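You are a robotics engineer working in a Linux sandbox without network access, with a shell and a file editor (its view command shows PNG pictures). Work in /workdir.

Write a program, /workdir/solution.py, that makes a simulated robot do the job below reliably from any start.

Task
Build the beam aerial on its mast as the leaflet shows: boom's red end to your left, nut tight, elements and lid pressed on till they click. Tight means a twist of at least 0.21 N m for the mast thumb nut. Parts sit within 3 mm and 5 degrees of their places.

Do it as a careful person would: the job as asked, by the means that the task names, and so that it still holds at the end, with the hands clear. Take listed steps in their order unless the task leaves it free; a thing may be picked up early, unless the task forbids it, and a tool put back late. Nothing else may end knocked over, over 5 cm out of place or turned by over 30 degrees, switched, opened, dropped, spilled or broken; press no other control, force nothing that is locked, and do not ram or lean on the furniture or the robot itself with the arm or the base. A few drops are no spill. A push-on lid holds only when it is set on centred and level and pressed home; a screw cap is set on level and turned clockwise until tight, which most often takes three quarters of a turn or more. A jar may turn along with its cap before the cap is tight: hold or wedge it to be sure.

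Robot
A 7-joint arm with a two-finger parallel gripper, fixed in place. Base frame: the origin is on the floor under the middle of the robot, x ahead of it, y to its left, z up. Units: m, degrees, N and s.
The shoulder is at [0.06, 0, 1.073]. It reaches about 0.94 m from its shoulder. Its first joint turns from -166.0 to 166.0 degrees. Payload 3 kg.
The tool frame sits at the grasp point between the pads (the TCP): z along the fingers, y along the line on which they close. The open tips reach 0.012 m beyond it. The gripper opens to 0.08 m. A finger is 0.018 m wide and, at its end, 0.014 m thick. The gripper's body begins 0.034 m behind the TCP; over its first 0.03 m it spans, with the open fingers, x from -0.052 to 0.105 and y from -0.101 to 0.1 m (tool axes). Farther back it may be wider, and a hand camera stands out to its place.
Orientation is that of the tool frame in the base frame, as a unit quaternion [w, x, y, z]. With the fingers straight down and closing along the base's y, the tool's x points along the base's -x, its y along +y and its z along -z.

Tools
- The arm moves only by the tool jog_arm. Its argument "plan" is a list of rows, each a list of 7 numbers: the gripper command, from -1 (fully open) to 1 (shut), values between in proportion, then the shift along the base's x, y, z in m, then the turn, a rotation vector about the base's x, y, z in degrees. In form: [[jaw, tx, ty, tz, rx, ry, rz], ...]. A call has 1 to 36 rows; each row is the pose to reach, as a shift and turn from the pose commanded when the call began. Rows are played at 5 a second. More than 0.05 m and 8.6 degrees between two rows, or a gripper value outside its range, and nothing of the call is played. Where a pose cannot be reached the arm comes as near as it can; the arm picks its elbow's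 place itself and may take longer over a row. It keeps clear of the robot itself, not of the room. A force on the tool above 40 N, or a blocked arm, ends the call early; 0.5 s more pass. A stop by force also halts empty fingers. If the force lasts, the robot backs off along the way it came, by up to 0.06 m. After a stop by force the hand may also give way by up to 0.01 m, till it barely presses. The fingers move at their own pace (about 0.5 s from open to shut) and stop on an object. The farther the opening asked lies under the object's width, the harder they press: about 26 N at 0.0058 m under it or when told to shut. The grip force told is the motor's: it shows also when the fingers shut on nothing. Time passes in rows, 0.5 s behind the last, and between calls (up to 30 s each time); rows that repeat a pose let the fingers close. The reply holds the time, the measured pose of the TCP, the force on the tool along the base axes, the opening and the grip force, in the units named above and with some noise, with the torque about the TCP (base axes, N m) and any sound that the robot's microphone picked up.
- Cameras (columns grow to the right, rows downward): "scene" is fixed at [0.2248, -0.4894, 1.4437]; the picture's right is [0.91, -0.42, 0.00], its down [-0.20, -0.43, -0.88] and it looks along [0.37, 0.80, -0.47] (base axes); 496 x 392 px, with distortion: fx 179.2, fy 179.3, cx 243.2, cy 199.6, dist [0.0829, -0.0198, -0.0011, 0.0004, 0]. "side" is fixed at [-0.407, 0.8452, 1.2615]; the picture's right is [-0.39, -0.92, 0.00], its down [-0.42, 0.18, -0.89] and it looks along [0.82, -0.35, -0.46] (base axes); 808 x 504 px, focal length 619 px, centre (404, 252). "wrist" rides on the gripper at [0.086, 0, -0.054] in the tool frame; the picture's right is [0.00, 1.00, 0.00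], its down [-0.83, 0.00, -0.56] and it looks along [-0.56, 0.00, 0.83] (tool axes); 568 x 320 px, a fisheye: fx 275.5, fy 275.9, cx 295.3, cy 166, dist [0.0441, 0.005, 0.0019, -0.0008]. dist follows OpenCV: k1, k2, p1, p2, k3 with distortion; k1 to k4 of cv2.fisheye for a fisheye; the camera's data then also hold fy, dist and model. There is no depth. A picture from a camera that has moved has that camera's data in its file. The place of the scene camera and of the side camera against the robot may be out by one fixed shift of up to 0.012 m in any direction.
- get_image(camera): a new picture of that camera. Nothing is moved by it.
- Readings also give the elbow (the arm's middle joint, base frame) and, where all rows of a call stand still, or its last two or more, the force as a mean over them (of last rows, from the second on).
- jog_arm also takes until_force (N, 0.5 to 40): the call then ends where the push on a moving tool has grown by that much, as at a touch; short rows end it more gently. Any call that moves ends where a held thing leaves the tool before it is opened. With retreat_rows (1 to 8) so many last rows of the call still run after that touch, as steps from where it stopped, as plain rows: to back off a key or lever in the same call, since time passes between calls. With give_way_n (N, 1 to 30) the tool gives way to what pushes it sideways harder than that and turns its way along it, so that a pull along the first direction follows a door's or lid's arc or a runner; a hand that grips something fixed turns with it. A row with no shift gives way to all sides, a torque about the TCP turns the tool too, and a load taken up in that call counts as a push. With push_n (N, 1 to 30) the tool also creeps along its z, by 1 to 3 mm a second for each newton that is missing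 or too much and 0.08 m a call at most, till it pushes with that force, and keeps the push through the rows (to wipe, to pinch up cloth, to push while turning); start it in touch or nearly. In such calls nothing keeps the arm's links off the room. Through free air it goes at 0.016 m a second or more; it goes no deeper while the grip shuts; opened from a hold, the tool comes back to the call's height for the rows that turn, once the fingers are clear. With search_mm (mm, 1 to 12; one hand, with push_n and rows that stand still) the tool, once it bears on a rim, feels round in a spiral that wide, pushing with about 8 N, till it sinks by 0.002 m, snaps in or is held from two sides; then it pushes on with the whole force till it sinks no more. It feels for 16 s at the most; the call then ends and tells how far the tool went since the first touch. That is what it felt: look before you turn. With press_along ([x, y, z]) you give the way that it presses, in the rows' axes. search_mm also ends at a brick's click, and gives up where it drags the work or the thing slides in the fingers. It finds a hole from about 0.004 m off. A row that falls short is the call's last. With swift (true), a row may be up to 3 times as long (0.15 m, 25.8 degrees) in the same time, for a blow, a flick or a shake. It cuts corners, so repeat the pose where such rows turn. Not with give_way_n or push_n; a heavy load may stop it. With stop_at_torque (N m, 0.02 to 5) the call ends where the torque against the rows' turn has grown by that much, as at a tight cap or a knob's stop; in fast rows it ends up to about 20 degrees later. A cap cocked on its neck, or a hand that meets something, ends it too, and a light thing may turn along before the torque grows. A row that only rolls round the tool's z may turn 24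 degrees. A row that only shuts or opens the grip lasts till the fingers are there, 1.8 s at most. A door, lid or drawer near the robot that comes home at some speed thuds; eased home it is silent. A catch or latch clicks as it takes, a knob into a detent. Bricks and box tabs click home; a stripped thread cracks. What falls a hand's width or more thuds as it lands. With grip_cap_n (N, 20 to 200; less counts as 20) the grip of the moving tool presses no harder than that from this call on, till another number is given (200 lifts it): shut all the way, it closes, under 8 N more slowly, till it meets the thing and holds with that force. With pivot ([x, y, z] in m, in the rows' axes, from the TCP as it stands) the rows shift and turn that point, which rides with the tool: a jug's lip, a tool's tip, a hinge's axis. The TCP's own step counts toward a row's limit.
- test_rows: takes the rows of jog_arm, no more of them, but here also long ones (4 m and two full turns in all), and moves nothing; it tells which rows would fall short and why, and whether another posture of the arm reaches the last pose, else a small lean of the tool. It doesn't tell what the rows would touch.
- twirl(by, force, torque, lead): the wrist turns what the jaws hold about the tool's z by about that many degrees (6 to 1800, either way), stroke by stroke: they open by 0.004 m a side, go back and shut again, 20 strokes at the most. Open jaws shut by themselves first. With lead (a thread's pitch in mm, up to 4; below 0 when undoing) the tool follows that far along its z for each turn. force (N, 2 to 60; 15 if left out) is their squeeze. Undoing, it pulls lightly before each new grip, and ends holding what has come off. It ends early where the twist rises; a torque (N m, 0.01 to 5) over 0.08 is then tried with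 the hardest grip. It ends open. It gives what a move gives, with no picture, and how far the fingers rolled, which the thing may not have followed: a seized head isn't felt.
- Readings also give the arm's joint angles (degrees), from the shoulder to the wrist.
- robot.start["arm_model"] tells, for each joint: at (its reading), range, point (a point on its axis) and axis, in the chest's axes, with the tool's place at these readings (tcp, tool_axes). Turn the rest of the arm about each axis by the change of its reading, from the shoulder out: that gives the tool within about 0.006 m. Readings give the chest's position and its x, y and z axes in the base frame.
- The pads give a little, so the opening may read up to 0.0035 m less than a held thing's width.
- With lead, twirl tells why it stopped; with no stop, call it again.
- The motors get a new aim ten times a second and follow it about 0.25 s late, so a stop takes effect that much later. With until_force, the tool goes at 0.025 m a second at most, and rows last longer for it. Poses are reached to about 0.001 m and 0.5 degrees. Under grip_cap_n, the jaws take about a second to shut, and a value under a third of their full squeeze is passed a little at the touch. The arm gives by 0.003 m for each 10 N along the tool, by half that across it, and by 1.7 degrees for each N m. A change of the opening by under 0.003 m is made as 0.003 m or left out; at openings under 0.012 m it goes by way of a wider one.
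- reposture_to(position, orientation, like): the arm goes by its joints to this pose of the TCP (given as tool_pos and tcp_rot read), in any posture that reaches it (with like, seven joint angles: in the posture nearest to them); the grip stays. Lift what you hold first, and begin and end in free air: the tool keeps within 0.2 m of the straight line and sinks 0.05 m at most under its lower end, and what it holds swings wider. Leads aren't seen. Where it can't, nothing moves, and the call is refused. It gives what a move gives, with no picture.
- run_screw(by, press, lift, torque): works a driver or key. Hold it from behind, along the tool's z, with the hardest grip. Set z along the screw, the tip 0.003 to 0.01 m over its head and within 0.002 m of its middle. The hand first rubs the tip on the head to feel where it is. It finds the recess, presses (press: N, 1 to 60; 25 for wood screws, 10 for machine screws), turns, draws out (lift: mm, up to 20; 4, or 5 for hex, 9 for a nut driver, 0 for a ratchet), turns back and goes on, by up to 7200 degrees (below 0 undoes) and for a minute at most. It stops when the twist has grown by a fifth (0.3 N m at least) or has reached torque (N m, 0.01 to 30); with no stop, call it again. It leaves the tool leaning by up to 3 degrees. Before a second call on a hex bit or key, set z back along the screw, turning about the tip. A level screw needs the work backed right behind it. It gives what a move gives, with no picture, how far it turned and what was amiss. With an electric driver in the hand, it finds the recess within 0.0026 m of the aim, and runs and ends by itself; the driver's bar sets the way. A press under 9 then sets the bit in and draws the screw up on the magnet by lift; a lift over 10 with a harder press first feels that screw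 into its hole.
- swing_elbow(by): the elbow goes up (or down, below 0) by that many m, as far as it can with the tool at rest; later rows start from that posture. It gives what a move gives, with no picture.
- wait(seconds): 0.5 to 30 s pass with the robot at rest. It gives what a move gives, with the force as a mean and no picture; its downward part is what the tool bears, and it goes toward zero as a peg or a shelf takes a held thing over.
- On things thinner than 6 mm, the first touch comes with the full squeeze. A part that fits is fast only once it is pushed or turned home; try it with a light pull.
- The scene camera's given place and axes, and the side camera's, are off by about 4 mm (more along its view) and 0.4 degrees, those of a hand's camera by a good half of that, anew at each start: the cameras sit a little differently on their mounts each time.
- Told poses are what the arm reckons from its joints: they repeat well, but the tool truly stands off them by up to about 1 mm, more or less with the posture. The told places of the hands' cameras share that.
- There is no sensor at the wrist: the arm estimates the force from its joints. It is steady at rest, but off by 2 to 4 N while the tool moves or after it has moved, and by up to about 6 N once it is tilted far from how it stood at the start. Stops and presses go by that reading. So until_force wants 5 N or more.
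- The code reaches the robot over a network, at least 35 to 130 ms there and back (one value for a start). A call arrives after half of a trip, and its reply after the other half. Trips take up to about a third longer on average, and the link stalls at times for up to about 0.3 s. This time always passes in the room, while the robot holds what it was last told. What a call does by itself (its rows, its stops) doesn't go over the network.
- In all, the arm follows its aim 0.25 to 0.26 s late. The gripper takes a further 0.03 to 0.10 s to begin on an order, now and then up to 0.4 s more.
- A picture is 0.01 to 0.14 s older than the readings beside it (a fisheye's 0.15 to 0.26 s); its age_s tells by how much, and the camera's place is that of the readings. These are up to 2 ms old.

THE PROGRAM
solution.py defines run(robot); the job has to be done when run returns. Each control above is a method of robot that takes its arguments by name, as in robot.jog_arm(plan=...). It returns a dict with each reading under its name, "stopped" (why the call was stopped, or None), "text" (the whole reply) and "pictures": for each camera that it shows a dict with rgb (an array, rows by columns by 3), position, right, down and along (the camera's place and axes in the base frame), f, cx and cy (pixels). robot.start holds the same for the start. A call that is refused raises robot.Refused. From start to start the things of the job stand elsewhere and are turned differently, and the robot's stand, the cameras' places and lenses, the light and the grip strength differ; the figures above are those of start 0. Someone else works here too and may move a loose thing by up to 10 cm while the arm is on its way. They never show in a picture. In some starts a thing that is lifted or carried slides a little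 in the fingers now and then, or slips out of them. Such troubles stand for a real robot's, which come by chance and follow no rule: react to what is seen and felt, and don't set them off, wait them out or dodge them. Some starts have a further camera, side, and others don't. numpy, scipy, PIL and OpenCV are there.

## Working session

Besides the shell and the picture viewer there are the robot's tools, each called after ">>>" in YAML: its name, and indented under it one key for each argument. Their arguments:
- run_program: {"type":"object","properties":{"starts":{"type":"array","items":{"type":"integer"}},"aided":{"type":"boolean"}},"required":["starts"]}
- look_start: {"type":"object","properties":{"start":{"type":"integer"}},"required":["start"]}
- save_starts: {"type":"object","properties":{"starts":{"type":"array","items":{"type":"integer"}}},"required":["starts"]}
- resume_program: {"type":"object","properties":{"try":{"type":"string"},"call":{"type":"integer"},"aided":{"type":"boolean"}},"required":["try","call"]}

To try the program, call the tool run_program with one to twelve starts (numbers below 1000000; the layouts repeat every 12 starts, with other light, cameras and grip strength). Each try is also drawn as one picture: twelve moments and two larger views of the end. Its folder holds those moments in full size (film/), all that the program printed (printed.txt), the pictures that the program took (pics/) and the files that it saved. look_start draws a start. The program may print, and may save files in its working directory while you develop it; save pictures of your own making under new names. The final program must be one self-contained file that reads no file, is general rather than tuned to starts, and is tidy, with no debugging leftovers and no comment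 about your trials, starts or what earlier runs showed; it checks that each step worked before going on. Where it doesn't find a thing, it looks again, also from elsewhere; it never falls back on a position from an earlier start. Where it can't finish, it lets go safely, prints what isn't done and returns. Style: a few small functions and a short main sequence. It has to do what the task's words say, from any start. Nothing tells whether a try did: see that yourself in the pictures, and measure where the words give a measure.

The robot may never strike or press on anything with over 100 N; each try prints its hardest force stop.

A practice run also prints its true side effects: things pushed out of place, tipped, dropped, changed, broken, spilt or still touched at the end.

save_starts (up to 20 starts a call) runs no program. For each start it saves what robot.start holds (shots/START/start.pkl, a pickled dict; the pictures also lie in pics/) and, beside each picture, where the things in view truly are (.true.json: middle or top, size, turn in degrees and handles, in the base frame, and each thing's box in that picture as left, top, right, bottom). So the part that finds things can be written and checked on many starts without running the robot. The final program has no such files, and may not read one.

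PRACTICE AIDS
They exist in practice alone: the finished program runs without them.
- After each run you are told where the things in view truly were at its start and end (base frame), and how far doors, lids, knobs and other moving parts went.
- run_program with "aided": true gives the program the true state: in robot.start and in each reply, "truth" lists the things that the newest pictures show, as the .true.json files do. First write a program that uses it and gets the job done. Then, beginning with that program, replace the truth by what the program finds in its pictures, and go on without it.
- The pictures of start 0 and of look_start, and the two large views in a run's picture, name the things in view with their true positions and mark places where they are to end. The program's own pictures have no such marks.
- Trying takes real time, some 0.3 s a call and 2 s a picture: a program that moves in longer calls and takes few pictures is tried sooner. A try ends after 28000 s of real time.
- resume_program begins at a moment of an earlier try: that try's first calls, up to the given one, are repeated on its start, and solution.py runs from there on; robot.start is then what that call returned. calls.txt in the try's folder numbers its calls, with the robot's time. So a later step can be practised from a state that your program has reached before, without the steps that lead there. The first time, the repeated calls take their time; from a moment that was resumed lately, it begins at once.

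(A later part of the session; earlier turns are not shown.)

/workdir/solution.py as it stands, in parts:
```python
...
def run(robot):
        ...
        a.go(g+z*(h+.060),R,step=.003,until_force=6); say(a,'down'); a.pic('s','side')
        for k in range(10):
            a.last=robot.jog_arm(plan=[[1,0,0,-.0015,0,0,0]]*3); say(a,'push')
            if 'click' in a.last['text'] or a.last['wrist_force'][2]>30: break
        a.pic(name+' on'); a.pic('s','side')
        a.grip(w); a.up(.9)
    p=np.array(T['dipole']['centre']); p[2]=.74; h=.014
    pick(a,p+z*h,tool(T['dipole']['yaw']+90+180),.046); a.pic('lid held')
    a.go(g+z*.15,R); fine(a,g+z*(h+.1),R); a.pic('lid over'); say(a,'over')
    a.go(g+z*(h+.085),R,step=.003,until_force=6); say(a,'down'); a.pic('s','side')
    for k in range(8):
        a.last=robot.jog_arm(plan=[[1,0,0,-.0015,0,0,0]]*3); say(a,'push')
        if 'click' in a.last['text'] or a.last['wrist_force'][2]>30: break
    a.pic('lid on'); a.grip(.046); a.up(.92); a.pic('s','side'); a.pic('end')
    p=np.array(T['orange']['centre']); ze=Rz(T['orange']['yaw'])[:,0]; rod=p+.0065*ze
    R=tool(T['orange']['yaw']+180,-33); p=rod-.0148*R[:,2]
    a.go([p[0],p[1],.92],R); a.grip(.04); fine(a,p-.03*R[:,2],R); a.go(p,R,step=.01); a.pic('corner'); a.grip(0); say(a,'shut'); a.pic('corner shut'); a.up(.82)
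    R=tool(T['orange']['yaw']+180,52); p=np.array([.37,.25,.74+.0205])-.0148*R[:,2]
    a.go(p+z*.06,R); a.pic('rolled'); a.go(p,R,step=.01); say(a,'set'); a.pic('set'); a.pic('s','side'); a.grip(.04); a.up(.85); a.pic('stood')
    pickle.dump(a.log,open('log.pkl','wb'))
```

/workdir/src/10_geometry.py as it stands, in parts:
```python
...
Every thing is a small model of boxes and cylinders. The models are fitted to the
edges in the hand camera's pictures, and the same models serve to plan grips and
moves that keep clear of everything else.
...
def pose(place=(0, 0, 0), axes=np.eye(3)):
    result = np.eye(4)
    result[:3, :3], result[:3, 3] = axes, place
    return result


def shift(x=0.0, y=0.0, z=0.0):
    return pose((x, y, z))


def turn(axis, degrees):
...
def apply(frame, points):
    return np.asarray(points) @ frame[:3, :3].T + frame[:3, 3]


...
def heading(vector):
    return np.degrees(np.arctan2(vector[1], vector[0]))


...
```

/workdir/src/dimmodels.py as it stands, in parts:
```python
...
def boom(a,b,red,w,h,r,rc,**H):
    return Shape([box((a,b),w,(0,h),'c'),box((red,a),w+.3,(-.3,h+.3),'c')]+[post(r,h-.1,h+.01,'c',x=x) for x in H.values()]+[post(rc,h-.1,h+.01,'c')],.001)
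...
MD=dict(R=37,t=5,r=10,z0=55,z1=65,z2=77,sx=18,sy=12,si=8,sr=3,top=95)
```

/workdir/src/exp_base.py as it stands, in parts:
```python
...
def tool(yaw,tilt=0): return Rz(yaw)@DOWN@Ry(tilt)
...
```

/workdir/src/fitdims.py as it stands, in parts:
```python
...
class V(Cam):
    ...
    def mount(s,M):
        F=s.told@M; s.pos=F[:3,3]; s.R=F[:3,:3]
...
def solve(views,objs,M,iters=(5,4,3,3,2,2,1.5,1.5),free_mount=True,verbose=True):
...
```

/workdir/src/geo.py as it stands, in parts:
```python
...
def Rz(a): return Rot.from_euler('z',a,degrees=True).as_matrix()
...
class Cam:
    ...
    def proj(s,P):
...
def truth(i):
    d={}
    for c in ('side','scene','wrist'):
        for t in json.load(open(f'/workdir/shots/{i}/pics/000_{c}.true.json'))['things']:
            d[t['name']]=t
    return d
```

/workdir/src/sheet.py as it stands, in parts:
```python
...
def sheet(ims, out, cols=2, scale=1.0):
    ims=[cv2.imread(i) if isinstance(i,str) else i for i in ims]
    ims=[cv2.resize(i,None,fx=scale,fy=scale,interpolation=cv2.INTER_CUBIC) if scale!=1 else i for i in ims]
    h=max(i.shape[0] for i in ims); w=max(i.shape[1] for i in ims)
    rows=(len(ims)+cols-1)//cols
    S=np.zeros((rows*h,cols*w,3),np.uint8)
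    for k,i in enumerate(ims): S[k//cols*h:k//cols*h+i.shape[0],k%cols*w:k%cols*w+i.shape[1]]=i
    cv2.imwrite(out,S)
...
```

>>> run_program:
  starts: [6]
  aided: true

```text
start 6: the program ran to its end; ended at 365 s after 200 calls; force stops 1, the hardest at 40 N; side effects: none; picture: runs/007_start6/film.png
truly, at the start (base frame, m): aerial boom middle [0.398, 0.218, 0.747], turned -42.0 degrees; mast thumb nut middle [0.701, 0.306, 0.747], turned -24.0 degrees; white reflector element middle [0.576, 0.179, 0.753], turned -42.0 degrees; black dipole element middle [0.467, 0.349, 0.757], turned -41.0 degrees; red director element middle [0.801, 0.139, 0.75], turned 96.0 degrees; orange director element middle [0.317, 0.43, 0.75], turned -87.0 degrees; yellow director element middle [0.595, 0.3, 0.753], turned -34.0 degrees; green director element middle [0.412, 0.391, 0.753], turned -50.0 degrees; blue director element middle [0.619, 0.13, 0.753], turned -35.0 degrees; purple director element middle [0.487, 0.281, 0.75], turned 149.0 degrees; dipole lid middle [0.516, 0.622, 0.746], turned -148.0 degrees; blue test plug middle [0.328, 0.56, 0.746], turned -45.0 degrees; blue test lead middle [0.225, 0.494, 0.743]; blue test plug middle [0.292, 0.597, 0.746], turned -45.0 degrees; black test plug middle [0.254, 0.635, 0.746], turned -45.0 degrees; black test lead middle [0.151, 0.568, 0.743]
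truly, at the end (base frame, m): aerial boom middle [0.602, 0.367, 0.807], turned -46.0 degrees; mast thumb nut middle [0.605, 0.364, 0.822], turned -146.0 degrees; white reflector element middle [0.48, 0.492, 0.818], turned -45.0 degrees; black dipole element middle [0.512, 0.459, 0.822], turned -46.0 degrees; red director element middle [0.801, 0.139, 0.75], turned 96.0 degrees; orange director element middle [0.371, 0.249, 0.753], turned 90.0 degrees; yellow director element middle [0.595, 0.3, 0.753], turned -34.0 degrees; green director element middle [0.412, 0.391, 0.753], turned -50.0 degrees; blue director element middle [0.619, 0.13, 0.753], turned -35.0 degrees; purple director element middle [0.487, 0.281, 0.75], turned 149.0 degrees; dipole lid middle [0.517, 0.454, 0.84], turned 134.0 degrees; blue test lead middle [0.225, 0.494, 0.743]; blue test plug middle [0.328, 0.56, 0.746], turned -45.0 degrees; blue test plug middle [0.292, 0.597, 0.746], turned -45.0 degrees; black test lead middle [0.151, 0.568, 0.743]; black test plug middle [0.254, 0.635, 0.746], turned -45.0 degrees
, 6.3] [0.07, 0.27, 0.02] 0.031 38.5  {}
push 294.0 [-128.1    0.1   99.6] [0.3, -3.6, 8.2] [0.08, 0.26, 0.02] 0.031 38.1  {}
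push 295.1 [-128.1    0.1   99.6] [-0.9, -4.9, 12.4] [0.09, 0.3, 0.02] 0.031 38.0  {}
push 296.3 [-128.1    0.1   99.6] [-1.5, -5.6, 14.2] [0.1, 0.29, 0.03] 0.031 38.4  {}
push 297.5 [-128.1    0.3   99.5] [-2.8, -6.7, 18.1] [0.08, 0.29, 0.03] 0.031 37.9  {}
push 298.7 [-128.1    0.4   99.5] [-3.4, -7.6, 20.3] [0.08, 0.3, 0.04] 0.031 37.2  {}
push 299.8 [-128.2    0.5   99.5] [-4.6, -8.7, 24.2] [0.07, 0.31, 0.01] 0.031 37.0  {}
push 301.0 [-128.1    0.7   99.5] [-4.9, -9.1, 25.8] [0.07, 0.33, 0.05] 0.031 37.5  {}
push 302.2 [-127.7    2.    96.4] [2.0, -1.9, 2.5] [0.03, 0.28, -0.01] 0.031 37.5 stopped in row 3: the force on the tool passed its limit at 40 N (the readings are from af {}
at 314.7 [-244.3  119.4   14.4] [1.0, 0.3, 1.6] [0.0, 0.08, -0.05] 0.0461 0.0  {}
shut 315.9 [-244.3  119.4   14.3] [1.3, 0.3, 1.4] [0.01, 0.08, -0.05] 0.0314 38.2  {}
lifted 317.3 [-244.2  119.4  139.6] [1.6, 1.1, -1.1] [-0.17, 0.1, -0.07] 0.0314 37.5  {}
over 323.6 [-127.5   -0.4  113.5] [0.6, -0.7, -0.3] [-0.01, -0.02, -0.04] 0.0314 38.3  {}
go 324.8 [ 0.1 -0.3 12.8] stopped in row 3: the force on the tool changed by as much as was asked; the commanded pose now lies on the row's line, as far along as the tool got [31.8, 33.7, 14.3, 105.9, -12.3, 42.0, 7.8]
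down 324.8 [-127.7   -0.1  111.8] [0.9, -1.3, 0.4] [0.07, 0.03, -0.1] 0.0314 37.8 stopped in row 3: the force on the tool changed by as much as was asked; the commanded pos {}
push 327.1 [-127.8   -0.1  111.4] [2.5, -0.8, 3.8] [0.09, 0.21, 0.06] 0.0314 38.0  {}
push 328.3 [-127.6    0.2  111.1] [2.2, -0.3, 6.5] [0.16, 0.29, 0.1] 0.0314 38.0  {}
push 329.5 [-128.     0.1  110.8] [2.4, 0.0, 7.2] [0.1, 0.34, 0.09] 0.0314 38.2  {}
push 330.7 [-127.7    0.3  110.6] [1.7, -0.8, 9.8] [0.25, 0.4, 0.13] 0.0314 38.2  {}
push 331.8 [-127.6    0.6  110.2] [0.8, -0.9, 13.0] [0.24, 0.44, 0.13] 0.0314 37.7  {}
push 333.0 [-127.6    1.2  110.1] [1.6, -2.3, 15.6] [0.24, 0.49, 0.13] 0.0314 37.6  {}
push 334.2 [-127.4    1.4  110. ] [1.4, -1.1, 17.2] [0.25, 0.54, 0.14] 0.0314 38.4  {}
push 335.4 [-127.4    1.6  109.9] [1.2, -3.2, 21.1] [0.27, 0.57, 0.11] 0.0314 38.6  {}
go 339.5 [ -1.6  -1.6 -11.8] None [30.7, 28.1, 15.8, 105.5, -10.1, 48.2, 6.3]
shut 351.0 [-238.1 -166.5   22.2] [1.7, -1.2, 1.3] [0.07, 0.17, 0.25] 0.024 38.0  {}
set 359.1 [ -92.6 -238.6   30. ] [2.3, 0.5, 2.5] [-0.06, -0.05, -0.18] 0.024 38.1  {}
```

```bash
cd /workdir; sed -n 7,34p runs/007_start6/printed.txt | cut -c1-170; python3 - <<'E'
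import sys; sys.path.insert(0,'src')
from geo import *; from sheet import sheet
L=pickle.load(open('runs/007_start6/log.pkl','rb'))
print([(k,l[0]) for k,l in enumerate(L) if l[1]!='side'])
def im(k):
    n,c,r,l=L[k]; im=r['pictures'][c]['rgb'][:,:,::-1].copy()
    if c=='side': im=cv2.resize(im[240:400,130:414],None,fx=2,fy=2,interpolation=cv2.INTER_CUBIC)
    cv2.putText(im,f'{k} {n}',(3,15),0,.5,(0,0,255),1); return im
N={l[0]:k for k,l in enumerate(L)}
sheet([im(k) for k in (N['white over'],N['white on']+1,N['black over'],N['black on']-1,N['black on']+1,N['lid over'],N['lid on']-1,N['lid on'],N['lid on']+1,N['corner shut'],N['set'],N['stood'])],'v/a.png',3)
E
```

```text
over 36.6 [-29.4   0.3 103.7] [2.3, -0.6, -1.6] [0.14, 0.19, 0.13] 0.0147 38.1  {}
go 39.1 [0.3 0.1 2.9] None [44.2, 38.4, -8.2, 103.7, 8.4, 38.5, -103.7]
down 39.1 [-29.8   0.3  73.9] [-0.4, -1.9, 4.4] [-0.09, 0.05, 0.04] 0.0147 38.4  {}
go 44.0 [-0.7  0.2 -2.3] None [44.2, 29.5, -8.6, 104.2, 5.8, 46.7, -102.0]
at 53.2 [  44.6 -150.3   14.8] [2.1, -0.5, 0.3] [-0.06, 0.25, 0.01] 0.0448 0.1  {}
shut 54.3 [  44.6 -150.4   14.7] [1.9, -0.6, 0.4] [-0.06, 0.24, 0.0] 0.0269 38.4  {}
lifted 55.7 [  44.1 -150.7  140.3] [0.3, -0.8, -1.5] [-0.05, 0.02, -0.15] 0.0269 38.1  {}
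over 62.4 [ -0.3   0.4 104.3] [2.7, -0.1, -0.6] [-0.07, 0.28, 0.0] 0.0269 38.1  {}
go 63.9 [ 0.2 -0.2 10.8] stopped in row 4: the force on the tool changed by as much as was asked; the commanded pose now lies on the row's line, as far along as the tool 
down 63.9 [ 0.3 -0.  99.8] [0.6, -1.3, 1.7] [0.03, 0.14, 0.09] 0.0269 38.1 stopped in row 4: the force on the tool changed by as much as was asked; the commanded pos {}
twirl 127.5 [ 0.4  0.4 97.1] [0.3, -0.6, -0.5] [0.17, 0.13, 0.02] 0.0422 0.0  {'fingers rolled': 1040.0, 'strokes': 7}
twirl 187.9 [-0.1  0.3 95.3] [0.1, -1.5, -0.3] [0.19, -0.04, -0.01] 0.0429 0.0  {'fingers rolled': 900.0, 'strokes': 6}
twirl 235.0 [ 0.4 -0.6 94.2] [0.8, -0.2, 0.3] [0.07, 0.12, 0.05] 0.0422 0.0 the twist at the wrist rose to the torque asked for {'fingers rolled': 426.0, 'strokes': 5}
at 245.5 [ 111.4 -152.    26.3] [2.1, -1.2, -0.4] [-0.03, 0.31, 0.1] 0.0342 0.1  {}
shut 246.7 [ 111.3 -151.7   26.8] [3.0, 0.7, -0.8] [-0.18, 0.25, 0.03] 0.0192 37.5  {}
lifted 247.9 [ 110.4 -151.7  139.9] [2.1, -0.8, -2.5] [0.14, 0.06, 0.01] 0.0192 37.7  {}
over 254.1 [-173.3   -0.1  103.8] [1.5, 0.0, -0.5] [-0.1, 0.2, 0.05] 0.0192 38.3  {}
go 255.6 [ 0.6 -0.5 11.7] stopped in row 4: the force on the tool changed by as much as was asked; the commanded pose now lies on the row's line, as far along as the tool
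down 255.6 [-173.2    0.1   98.7] [2.9, -1.5, 1.2] [0.02, 0.2, 0.04] 0.0192 37.8 stopped in row 4: the force on the tool changed by as much as was asked; the commanded po
push 257.9 [-173.2    0.1   98.7] [2.7, -1.9, 2.7] [0.01, 0.23, 0.05] 0.0192 38.2  {}
push 259.1 [-173.2    0.1   98.7] [1.5, -3.1, 6.7] [0.01, 0.24, 0.05] 0.0192 37.9  {}
push 260.3 [-173.2    0.1   98.7] [2.8, -1.3, 7.8] [0.01, 0.19, 0.07] 0.0192 38.1  {}
push 261.5 [-173.2    0.2   98.7] [-1.1, -4.9, 12.6] [0.0, 0.15, 0.03] 0.0192 38.0  {}
push 262.6 [-173.2    0.2   98.7] [0.4, -3.5, 13.9] [0.0, 0.16, 0.01] 0.0192 38.0  {}
push 263.8 [-173.2    0.3   98.6] [-0.6, -4.8, 17.9] [-0.01, 0.19, 0.03] 0.0192 37.9  {}
push 265.0 [-173.2    0.4   98.6] [-1.3, -5.5, 19.8] [-0.05, 0.18, 0.02] 0.0192 38.2  {}
push 266.2 [-173.2    0.5   98.6] [-2.5, -6.6, 23.7] [-0.07, 0.2, 0.04] 0.0192 37.8  {}
push 267.3 [-173.2    0.6   98.5] [-3.0, -7.3, 25.6] [-0.07, 0.23, 0.03] 0.0192 38.5  {}
[(0, 'boom held'), (1, 'boom over'), (3, 'boom down'), (5, 'boom on'), (6, 'nut held'), (8, 'nut over'), (9, 'nut down'), (14, 'nut on'), (15, 'white held'), (16, 'white over'), (18, 'white on'), (20, 'black held'), (21, 'black over'), (23, 'black on'), (25, 'lid held'), (26, 'lid over'), (28, 'lid on'), (30, 'end'), (31, 'corner'), (32, 'corner shut'), (33, 'rolled'), (34, 'set'), (36, 'stood')]
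```

View /workdir/v/a.png

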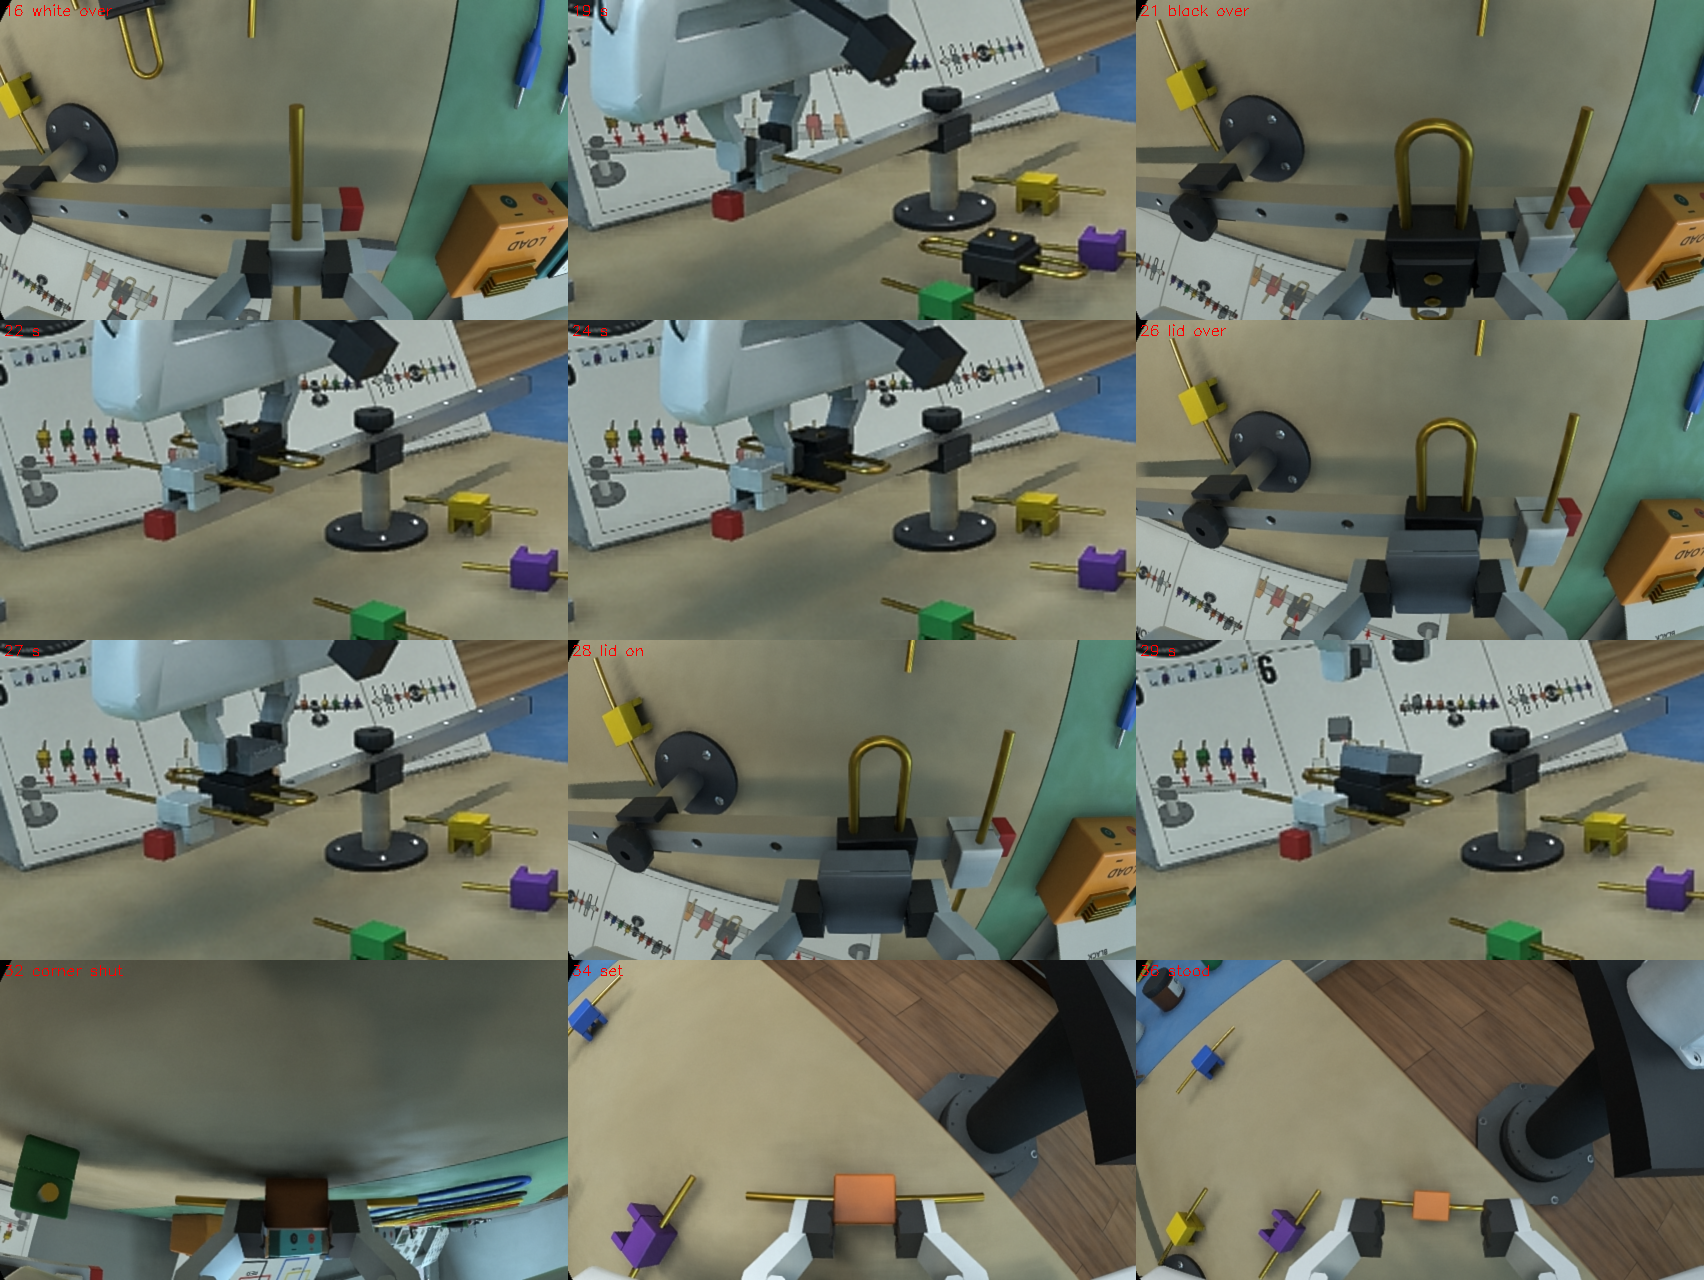

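```bash
cd /workdir
python3 - <<'E'
import sys; sys.path.insert(0,'src')
from dimmodels import *
np.set_printoptions(suppress=True,precision=2,linewidth=150)
L=pickle.load(open('runs/004_start6/log.pkl','rb'))
M0,O=pickle.load(open('v/fit6.pkl','rb')); MD,MT=pickle.load(open('v/mast6.pkl','rb'))
O[3][0]['lx']=15.6
for mode in ('cam','tool','mean'):
    views=[V(r,l,c) for n,c,r,l in L]
    nom=np.array([-.5616,0,.8274]); Rn=np.array([[0,1,0],np.cross(nom,[0,1,0]),nom]).T
    d=[]
    for v in views[:26]:
        alt=v.tool[:3,3]+v.told[:3,:3]@Rn.T@[.0854,.0005,-.0544]
        d.append((v.told[:3,3]-alt)*1e3)
        if mode=='tool': v.told[:3,3]=alt
        if mode=='mean': v.told[:3,3]=(alt+v.told[:3,3])/2
    if mode=='cam': print(np.array(d).T)
    objs=[dict(build=b,dims=dict(o[0]),free=[],T=o[1].copy(),dof=[0,1,5],views=vs) for b,o,vs in zip((boom,element,element,dipole,lid,nut,mast),O[:6]+[(MD,MT)],([0,1,2,3,4,5,7],[19,20,21,18,0,1,12,13],[12,13,14,15,20],[16,17,18,0,1,2,3],[22,23],[24,25],[10,11,24,25,0]))]
    print(mode); M=solve(views,objs,M0,iters=(4,3,3,2,2,2))
    for o in objs: o['dof']=[0,1,2,5]
    M=solve(views,objs,M,iters=(2,2,2)); print([round((o['T'][2,3]-.74)*1e3,2) for o in objs])
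E
```

```text
[[-0.09 -0.09 -0.03 -0.87 -0.7  -0.75 -0.58 -0.87 -0.58 -1.   -1.03  0.3   0.42 -0.58 -0.23  0.23 -0.06 -0.06  0.33 -0.11  0.08 -0.31 -0.33  0.23
  -0.43 -0.22]
 [ 0.14  0.17  0.92  0.59  1.37  1.45  1.39  1.69  1.32  1.02  0.06  1.14  0.7  -0.01  1.26 -0.06  0.57  0.27  0.99  0.21  0.98  0.19  0.08  1.18
   0.14  0.15]
 [ 0.12 -0.02  0.13  0.01  0.37  0.44  0.07 -0.15  0.09  0.11 -0.21  0.1  -0.01  0.04 -0.01  0.2  -0.03  0.17 -0.29  0.06  0.15 -0.13 -0.19  0.06
  -0.27  0.24]]
cam
rms 0.414 mount [-0.24  0.16 -4.41] [-0.09  0.01 -0.09]
rms 0.408 mount [-0.2  -0.1  -4.17] [-0.11  0.   -0.07]
[np.float64(-0.54), np.float64(-0.25), np.float64(9.61), np.float64(-0.41), np.float64(-0.75), np.float64(0.34), np.float64(-0.26)]
tool
rms 0.425 mount [-0.83  0.03 -4.6 ] [-0.09 -0.01 -0.12]
rms 0.412 mount [-0.82 -0.1  -4.48] [-0.08 -0.01 -0.09]
[np.float64(-0.57), np.float64(-0.1), np.float64(9.55), np.float64(-0.05), np.float64(-0.51), np.float64(1.11), np.float64(0.01)]
mean
rms 0.411 mount [-0.54  0.08 -4.51] [-0.09  0.01 -0.1 ]
rms 0.402 mount [-0.51 -0.11 -4.33] [-0.1   0.   -0.08]
[np.float64(-0.56), np.float64(-0.17), np.float64(9.57), np.float64(-0.17), np.float64(-0.62), np.float64(0.72), np.float64(-0.12)]
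```

>>> save_starts:
  starts: [12,13,14,15,16,17,18,19,20,21,22,23,24,25,26,27,28,29,30,31]

```text
shots/12: start.pkl, pics/000_scene.true.json, pics/000_wrist.true.json, pics/000_side.true.json
shots/13: start.pkl, pics/000_scene.true.json, pics/000_wrist.true.json, pics/000_side.true.json
shots/14: start.pkl, pics/000_scene.true.json, pics/000_wrist.true.json, pics/000_side.true.json
shots/15: start.pkl, pics/000_scene.true.json, pics/000_wrist.true.json, pics/000_side.true.json
shots/16: start.pkl, pics/000_scene.true.json, pics/000_wrist.true.json, pics/000_side.true.json
shots/17: start.pkl, pics/000_scene.true.json, pics/000_wrist.true.json, pics/000_side.true.json
shots/18: start.pkl, pics/000_scene.true.json, pics/000_wrist.true.json, pics/000_side.true.json
shots/19: start.pkl, pics/000_scene.true.json, pics/000_wrist.true.json, pics/000_side.true.json
shots/20: start.pkl, pics/000_scene.true.json, pics/000_wrist.true.json, pics/000_side.true.json
shots/21: start.pkl, pics/000_scene.true.json, pics/000_wrist.true.json, pics/000_side.true.json
shots/22: start.pkl, pics/000_scene.true.json, pics/000_wrist.true.json, pics/000_side.true.json
shots/23: start.pkl, pics/000_scene.true.json, pics/000_wrist.true.json, pics/000_side.true.json
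shots/24: start.pkl, pics/000_scene.true.json, pics/000_wrist.true.json, pics/000_side.true.json
shots/25: start.pkl, pics/000_scene.true.json, pics/000_wrist.true.json, pics/000_side.true.json
shots/26: start.pkl, pics/000_scene.true.json, pics/000_wrist.true.json, pics/000_side.true.json
shots/27: start.pkl, pics/000_scene.true.json, pics/000_wrist.true.json, pics/000_side.true.json
shots/28: start.pkl, pics/000_scene.true.json, pics/000_wrist.true.json, pics/000_side.true.json
shots/29: start.pkl, pics/000_scene.true.json, pics/000_wrist.true.json, pics/000_side.true.json
shots/30: start.pkl, pics/000_scene.true.json, pics/000_wrist.true.json, pics/000_side.true.json
shots/31: start.pkl, pics/000_scene.true.json, pics/000_wrist.true.json, pics/000_side.true.json
```

```bash
cd /workdir; ls -la --time-style=full-iso runs/007_start6 | head -8; python3 - <<'E'
import sys; sys.path.insert(0,'src')
from geo import *
np.set_printoptions(suppress=True,precision=2,linewidth=150)
R={}
for i in range(32):
    s=pickle.load(open(f'shots/{i}/start.pkl','rb')); T=truth(i%12)
    b=T['aerial boom']; yaw=45*round(b['yaw']/45); Rm=Rz(yaw); o=np.array(b['centre']); o[2]=.74
    if i>=12 and i<18: print(i,list(s['pictures']),truth(i).get('aerial boom',{}).get('centre'),b['centre'],s['tool_pos'])
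    for cam,p in s['pictures'].items():
        c=Cam(p)
        for n,(u0,u1,v0,v1) in dict(tan=(-.2,.2,.03,.2),green=(-.6,-.33,-.02,.15),blue=(.45,.65,0,.2),floor=(-.3,.3,-.2,-.12)).items():
            U,V=np.meshgrid(np.arange(u0,u1,.01),np.arange(v0,v1,.01)); P=(o+np.stack([U,V,0*U],-1)@Rm.T).reshape(-1,3)
            uv=c.proj(P).round().astype(int); h,w=c.rgb.shape[:2]
            ok=(uv[:,0]>0)&(uv[:,0]<w)&(uv[:,1]>0)&(uv[:,1]<h)&(((P-c.pos)@c.R)[:,2]>0)
            if ok.mean()>.5:
                l=np.log(np.median(c.rgb[uv[ok,1],uv[ok,0]],0)+8); R.setdefault((n,cam),[]).append([l[0]-l[1],l[2]-l[1],l.mean()])
for k in sorted(R): print(k,len(R[k]),*np.percentile(R[k],[5,50,95],axis=0).T)
E
```

```text
total 30412
drwxr-xr-x 4 agent agent     4096 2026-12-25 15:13:17.397438774 +0000 .
drwxr-xr-x 8 agent agent     4096 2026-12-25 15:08:50.009427496 +0000 ..
-rw-r--r-- 1 agent agent     3780 1970-01-01 00:00:00.000000000 +0000 calls.txt
drwxr-xr-x 2 agent agent     4096 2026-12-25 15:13:17.381438773 +0000 film
-rw-r--r-- 1 agent agent  1214714 1970-01-01 00:00:00.000000000 +0000 film.png
-rw-r--r-- 1 agent agent 29885454 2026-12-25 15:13:07.461438355 +0000 log.pkl
drwxr-xr-x 2 agent agent     4096 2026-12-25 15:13:07.440639968 +0000 pics
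12 ['scene', 'wrist', 'side'] [0.25, 0.528, 0.747] [0.25, 0.528, 0.747] [-0.0271, 0.4382, 1.063]
13 ['scene', 'wrist', 'side'] [0.209, 0.469, 0.747] [0.209, 0.469, 0.747] [-0.0129, 0.4849, 1.0604]
14 ['scene', 'wrist', 'side'] [0.211, 0.464, 0.747] [0.211, 0.464, 0.747] [0.0677, 0.3978, 1.0454]
15 ['scene', 'wrist', 'side'] [0.32, 0.425, 0.747] [0.32, 0.425, 0.747] [0.2454, 0.4474, 1.0597]
16 ['scene', 'wrist', 'side'] [0.197, 0.5, 0.747] [0.197, 0.5, 0.747] [0.1319, 0.4491, 1.0951]
17 ['scene', 'wrist', 'side'] [0.198, 0.483, 0.747] [0.198, 0.483, 0.747] [0.3649, 0.3709, 1.0386]
('blue', 'scene') 32 [-0.42 -0.38 -0.32] [0.2  0.26 0.31] [4.56 4.8  5.01]
('blue', 'side') 20 [-0.42 -0.38 -0.33] [0.17 0.22 0.27] [4.62 4.76 4.91]
('blue', 'wrist') 31 [-0.43 -0.36 -0.15] [-0.05  0.24  0.33] [4.04 4.77 5.01]
('floor', 'scene') 32 [0.08 0.19 0.26] [-0.33 -0.23 -0.11] [3.89 4.42 4.69]
('floor', 'side') 32 [-0.14  0.07  0.18] [-0.28 -0.16  0.04] [3.73 4.1  4.39]
('floor', 'wrist') 21 [0.1  0.21 0.26] [-0.33 -0.28 -0.2 ] [3.86 4.22 4.53]
('green', 'scene') 25 [-0.46 -0.38 -0.3 ] [-0.19 -0.14 -0.09] [4.77 4.95 5.06]
('green', 'side') 16 [-0.44 -0.38 -0.33] [-0.19 -0.11 -0.06] [4.78 4.92 5.04]
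('green', 'wrist') 9 [-0.48 -0.43 -0.37] [-0.2  -0.14 -0.12] [4.7  4.8  5.06]
('tan', 'scene') 32 [0.01 0.05 0.11] [-0.26 -0.22 -0.16] [4.87 5.05 5.22]
('tan', 'side') 32 [-0.01  0.05  0.11] [-0.26 -0.21 -0.13] [4.87 5.03 5.17]
('tan', 'wrist') 29 [0.01 0.06 0.09] [-0.3  -0.23 -0.16] [4.88 5.06 5.24]
```

```bash
cd /workdir; cat > src/20_pictures.py <<'E'


# ---------------------------------------------------------------- pictures

class View:
    """One picture with its camera. A hand camera's place is corrected by its mount."""

    def __init__(self, picture):
        self.told = pose(picture['position'], np.array([picture[k] for k in ('right', 'down', 'along')]).T)
        self.frame = self.told
        self.focal = np.array([picture['f'], picture.get('fy', picture['f'])])
        self.centre = np.array([picture['cx'], picture['cy']])
        self.is_fisheye = picture.get('model') == 'fisheye'
        self.bend = np.array(picture.get('dist', (0, 0)))[:4 if self.is_fisheye else 2]
        self.rgb = picture['rgb'].astype(np.float32)
        logs = np.log(cv2.GaussianBlur(self.rgb, (0, 0), 0.7) + 8)
        self.tones = np.dstack([logs[..., 0] - logs[..., 1], logs[..., 2] - logs[..., 1], logs.mean(2)])

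    @property
    def eye(self):
        return self.frame[:3, 3]

    def project(self, points):
        local = (points - self.eye) @ self.frame[:3, :3]
        aside = np.linalg.norm(local[..., :2], axis=-1, keepdims=True) + 1e-12
        angle = np.arctan2(aside, local[..., 2:])
        radius = angle if self.is_fisheye else np.tan(np.minimum(angle, 1.1))
        bent = radius * (1 + sum(k * radius ** (2 * i + 2) for i, k in enumerate(self.bend)))
        return local[..., :2] / aside * bent * self.focal + self.centre

    def inside(self, pixels, border=6):
        size = np.array(self.rgb.shape[1::-1])
        in_circle = np.linalg.norm(pixels - self.centre, axis=-1) < 1.1 * self.focal[0]
        return ((pixels >= border) & (pixels < size - border)).all(-1) & (in_circle | (not self.is_fisheye))


def sample(image, pixels):
    """The image's values at a table of pixels (rows by columns by 2)."""
    return cv2.remap(image, pixels.astype(np.float32), None, cv2.INTER_LINEAR, borderMode=cv2.BORDER_REPLICATE)


def grid(xs, ys, z):
    x, y = np.meshgrid(xs, ys)
    return np.stack([x, y, 0 * x + z], -1)


# The mats: colour as log(red/green) and log(blue/green), and the middle of the strip that is looked at.
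MATS = {'green': ((-0.39, -0.13), -0.53), 'tan': ((0.05, -0.22), 0.0), 'blue': ((-0.38, 0.24), 0.53)}
MAT_WIDTH, BENCH_FRONT = 0.53, -0.31


def locate_bench(views):
    """The bench's frame from its three mats: x to the right, y to the back, origin amid the tan mat.

    Also tells how clearly the worst of the three showed, from 0 to 1.
    """
    cell, count = 0.01, 261
    span = (np.arange(count) - count // 2) * cell
    points = grid(span, span, TABLE)
    maps, weights = 0.0, 1e-3
    for view in views:
        pixels = view.project(points)
        tones = sample(view.tones, pixels)
        weight = view.inside(pixels)[..., None] * view.focal[0] / 200 / ((points - view.eye) ** 2).sum(2, keepdims=True)
        like = np.dstack([np.exp(-((tones[..., :2] - colour) ** 2).sum(2) / 0.03) for colour, _ in MATS.values()])
        maps, weights = maps + weight * like * (tones[..., 2:] > 4.4), weights + weight
    maps = (maps / weights).astype(np.float32)
    best = (-np.inf,)
    for yaw in range(-180, 180, 2):
        level = grid(span, span, 0)
        turned = sample(maps, apply(turn('z', yaw), level)[..., :2] / cell + count // 2)
        strips = cv2.blur(turned, (round(MAT_WIDTH / cell), 25))

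        def strip(mat, x, y):
            return np.roll(strips[..., mat], (-round(y / cell), -round(x / cell)), (0, 1))

        own = [strip(i, x, BENCH_FRONT + 0.125) for i, (_, x) in enumerate(MATS.values())]
        beyond = [strip(i, x, BENCH_FRONT - 0.125) for i, (_, x) in enumerate(MATS.values())]
        score = sum(own) + own[1] - sum(beyond)
        spot = np.unravel_index(score.argmax(), score.shape)
        if score[spot] > best[0]:
            best = score[spot], turn('z', yaw) @ shift(*level[spot][:2], TABLE), min(o[spot] for o in own)
    return best[1:]
E
python3 - <<'E'
import pickle,time,sys; sys.path.insert(0,'src')
for f in ('10_geometry','20_pictures'): exec(open(f'src/{f}.py').read())
from geo import truth
np.set_printoptions(suppress=True,precision=3,linewidth=150)
for i in range(32):
    s=pickle.load(open(f'shots/{i}/start.pkl','rb')); b=truth(i%12)['aerial boom']; out=[]
    for cams in (('scene','wrist','side'),('scene','wrist')):
        t=time.time(); B,q=locate_bench([View(s['pictures'][c]) for c in cams])
        out+= [B[:2,3],round(heading(B[:3,0])-45*round(b['yaw']/45)),round(float(q),2)]
    print(i,*out,round(time.time()-t,1))
E
```

```text
0 [0.422 0.686] -1 0.64 [0.427 0.672] 1 0.69 0.5
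1 [0.4   0.651] -1 0.32 [0.4   0.651] -1 0.33 0.5
2 [0.386 0.651] -1 0.46 [0.392 0.65 ] 1 0.4 0.5
3 [0.527 0.575] 1 0.61 [0.535 0.568] 1 0.62 0.5
4 [0.428 0.616] 1 0.4 [0.428 0.616] 1 0.39 0.4
5 [0.385 0.643] 1 0.36 [0.385 0.643] 1 0.3 0.5
6 [0.614 0.364] -3 0.57 [0.614 0.364] -3 0.59 0.5
7 [0.42 0.64] 0 0.37 [0.43 0.64] 0 0.21 0.5
8 [0.74 0.24] 0 0.62 [0.74 0.23] 0 0.53 0.5
9 [0.462 0.652] 1 0.34 [0.462 0.652] 1 0.35 0.4
10 [0.393 0.644] -1 0.48 [0.393 0.644] -1 0.51 0.4
11 [0.493 0.539] 1 0.69 [0.497 0.536] -1 0.7 0.4
12 [0.429 0.679] -1 0.63 [0.429 0.679] -1 0.55 0.4
13 [0.393 0.644] -1 0.49 [0.392 0.65 ] 1 0.43 0.4
14 [0.392 0.65 ] 1 0.49 [0.392 0.65 ] 1 0.35 0.4
15 [0.54  0.578] -1 0.32 [0.54  0.578] -1 0.33 0.4
16 [0.435 0.615] -1 0.5 [0.435 0.615] -1 0.43 0.4
17 [0.405 0.653] -5 0.48 [0.404 0.639] -5 0.46 0.5
18 [0.609 0.357] 1 0.55 [0.607 0.364] -1 0.57 0.4
19 [0.43 0.63] 0 0.61 [0.422 0.636] -2 0.37 0.4
20 [0.74 0.23] 0 0.44 [0.74 0.23] 0 0.46 0.5
21 [0.457 0.65 ] -1 0.45 [0.462 0.652] 1 0.45 0.4
22 [0.386 0.651] -1 0.48 [0.392 0.65 ] 1 0.43 0.4
23 [0.493 0.539] 1 0.46 [0.493 0.539] 1 0.44 0.4
24 [0.426 0.686] 1 0.5 [0.426 0.686] 1 0.51 0.4
25 [0.393 0.644] -1 0.51 [0.392 0.65 ] 1 0.5 0.4
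26 [0.399 0.643] 1 0.59 [0.407 0.644] -1 0.2 0.4
27 [0.54  0.578] -1 0.11 [0.54  0.578] -1 0.09 0.4
28 [0.435 0.609] 1 0.54 [0.442 0.608] -1 0.23 0.4
29 [0.386 0.651] -1 0.52 [0.393 0.644] -1 0.48 0.4
30 [0.615 0.371] -1 0.62 [0.614 0.357] -1 0.63 0.4
31 [0.42 0.63] 0 0.44 [0.41 0.63] 0 0.18 0.4
```

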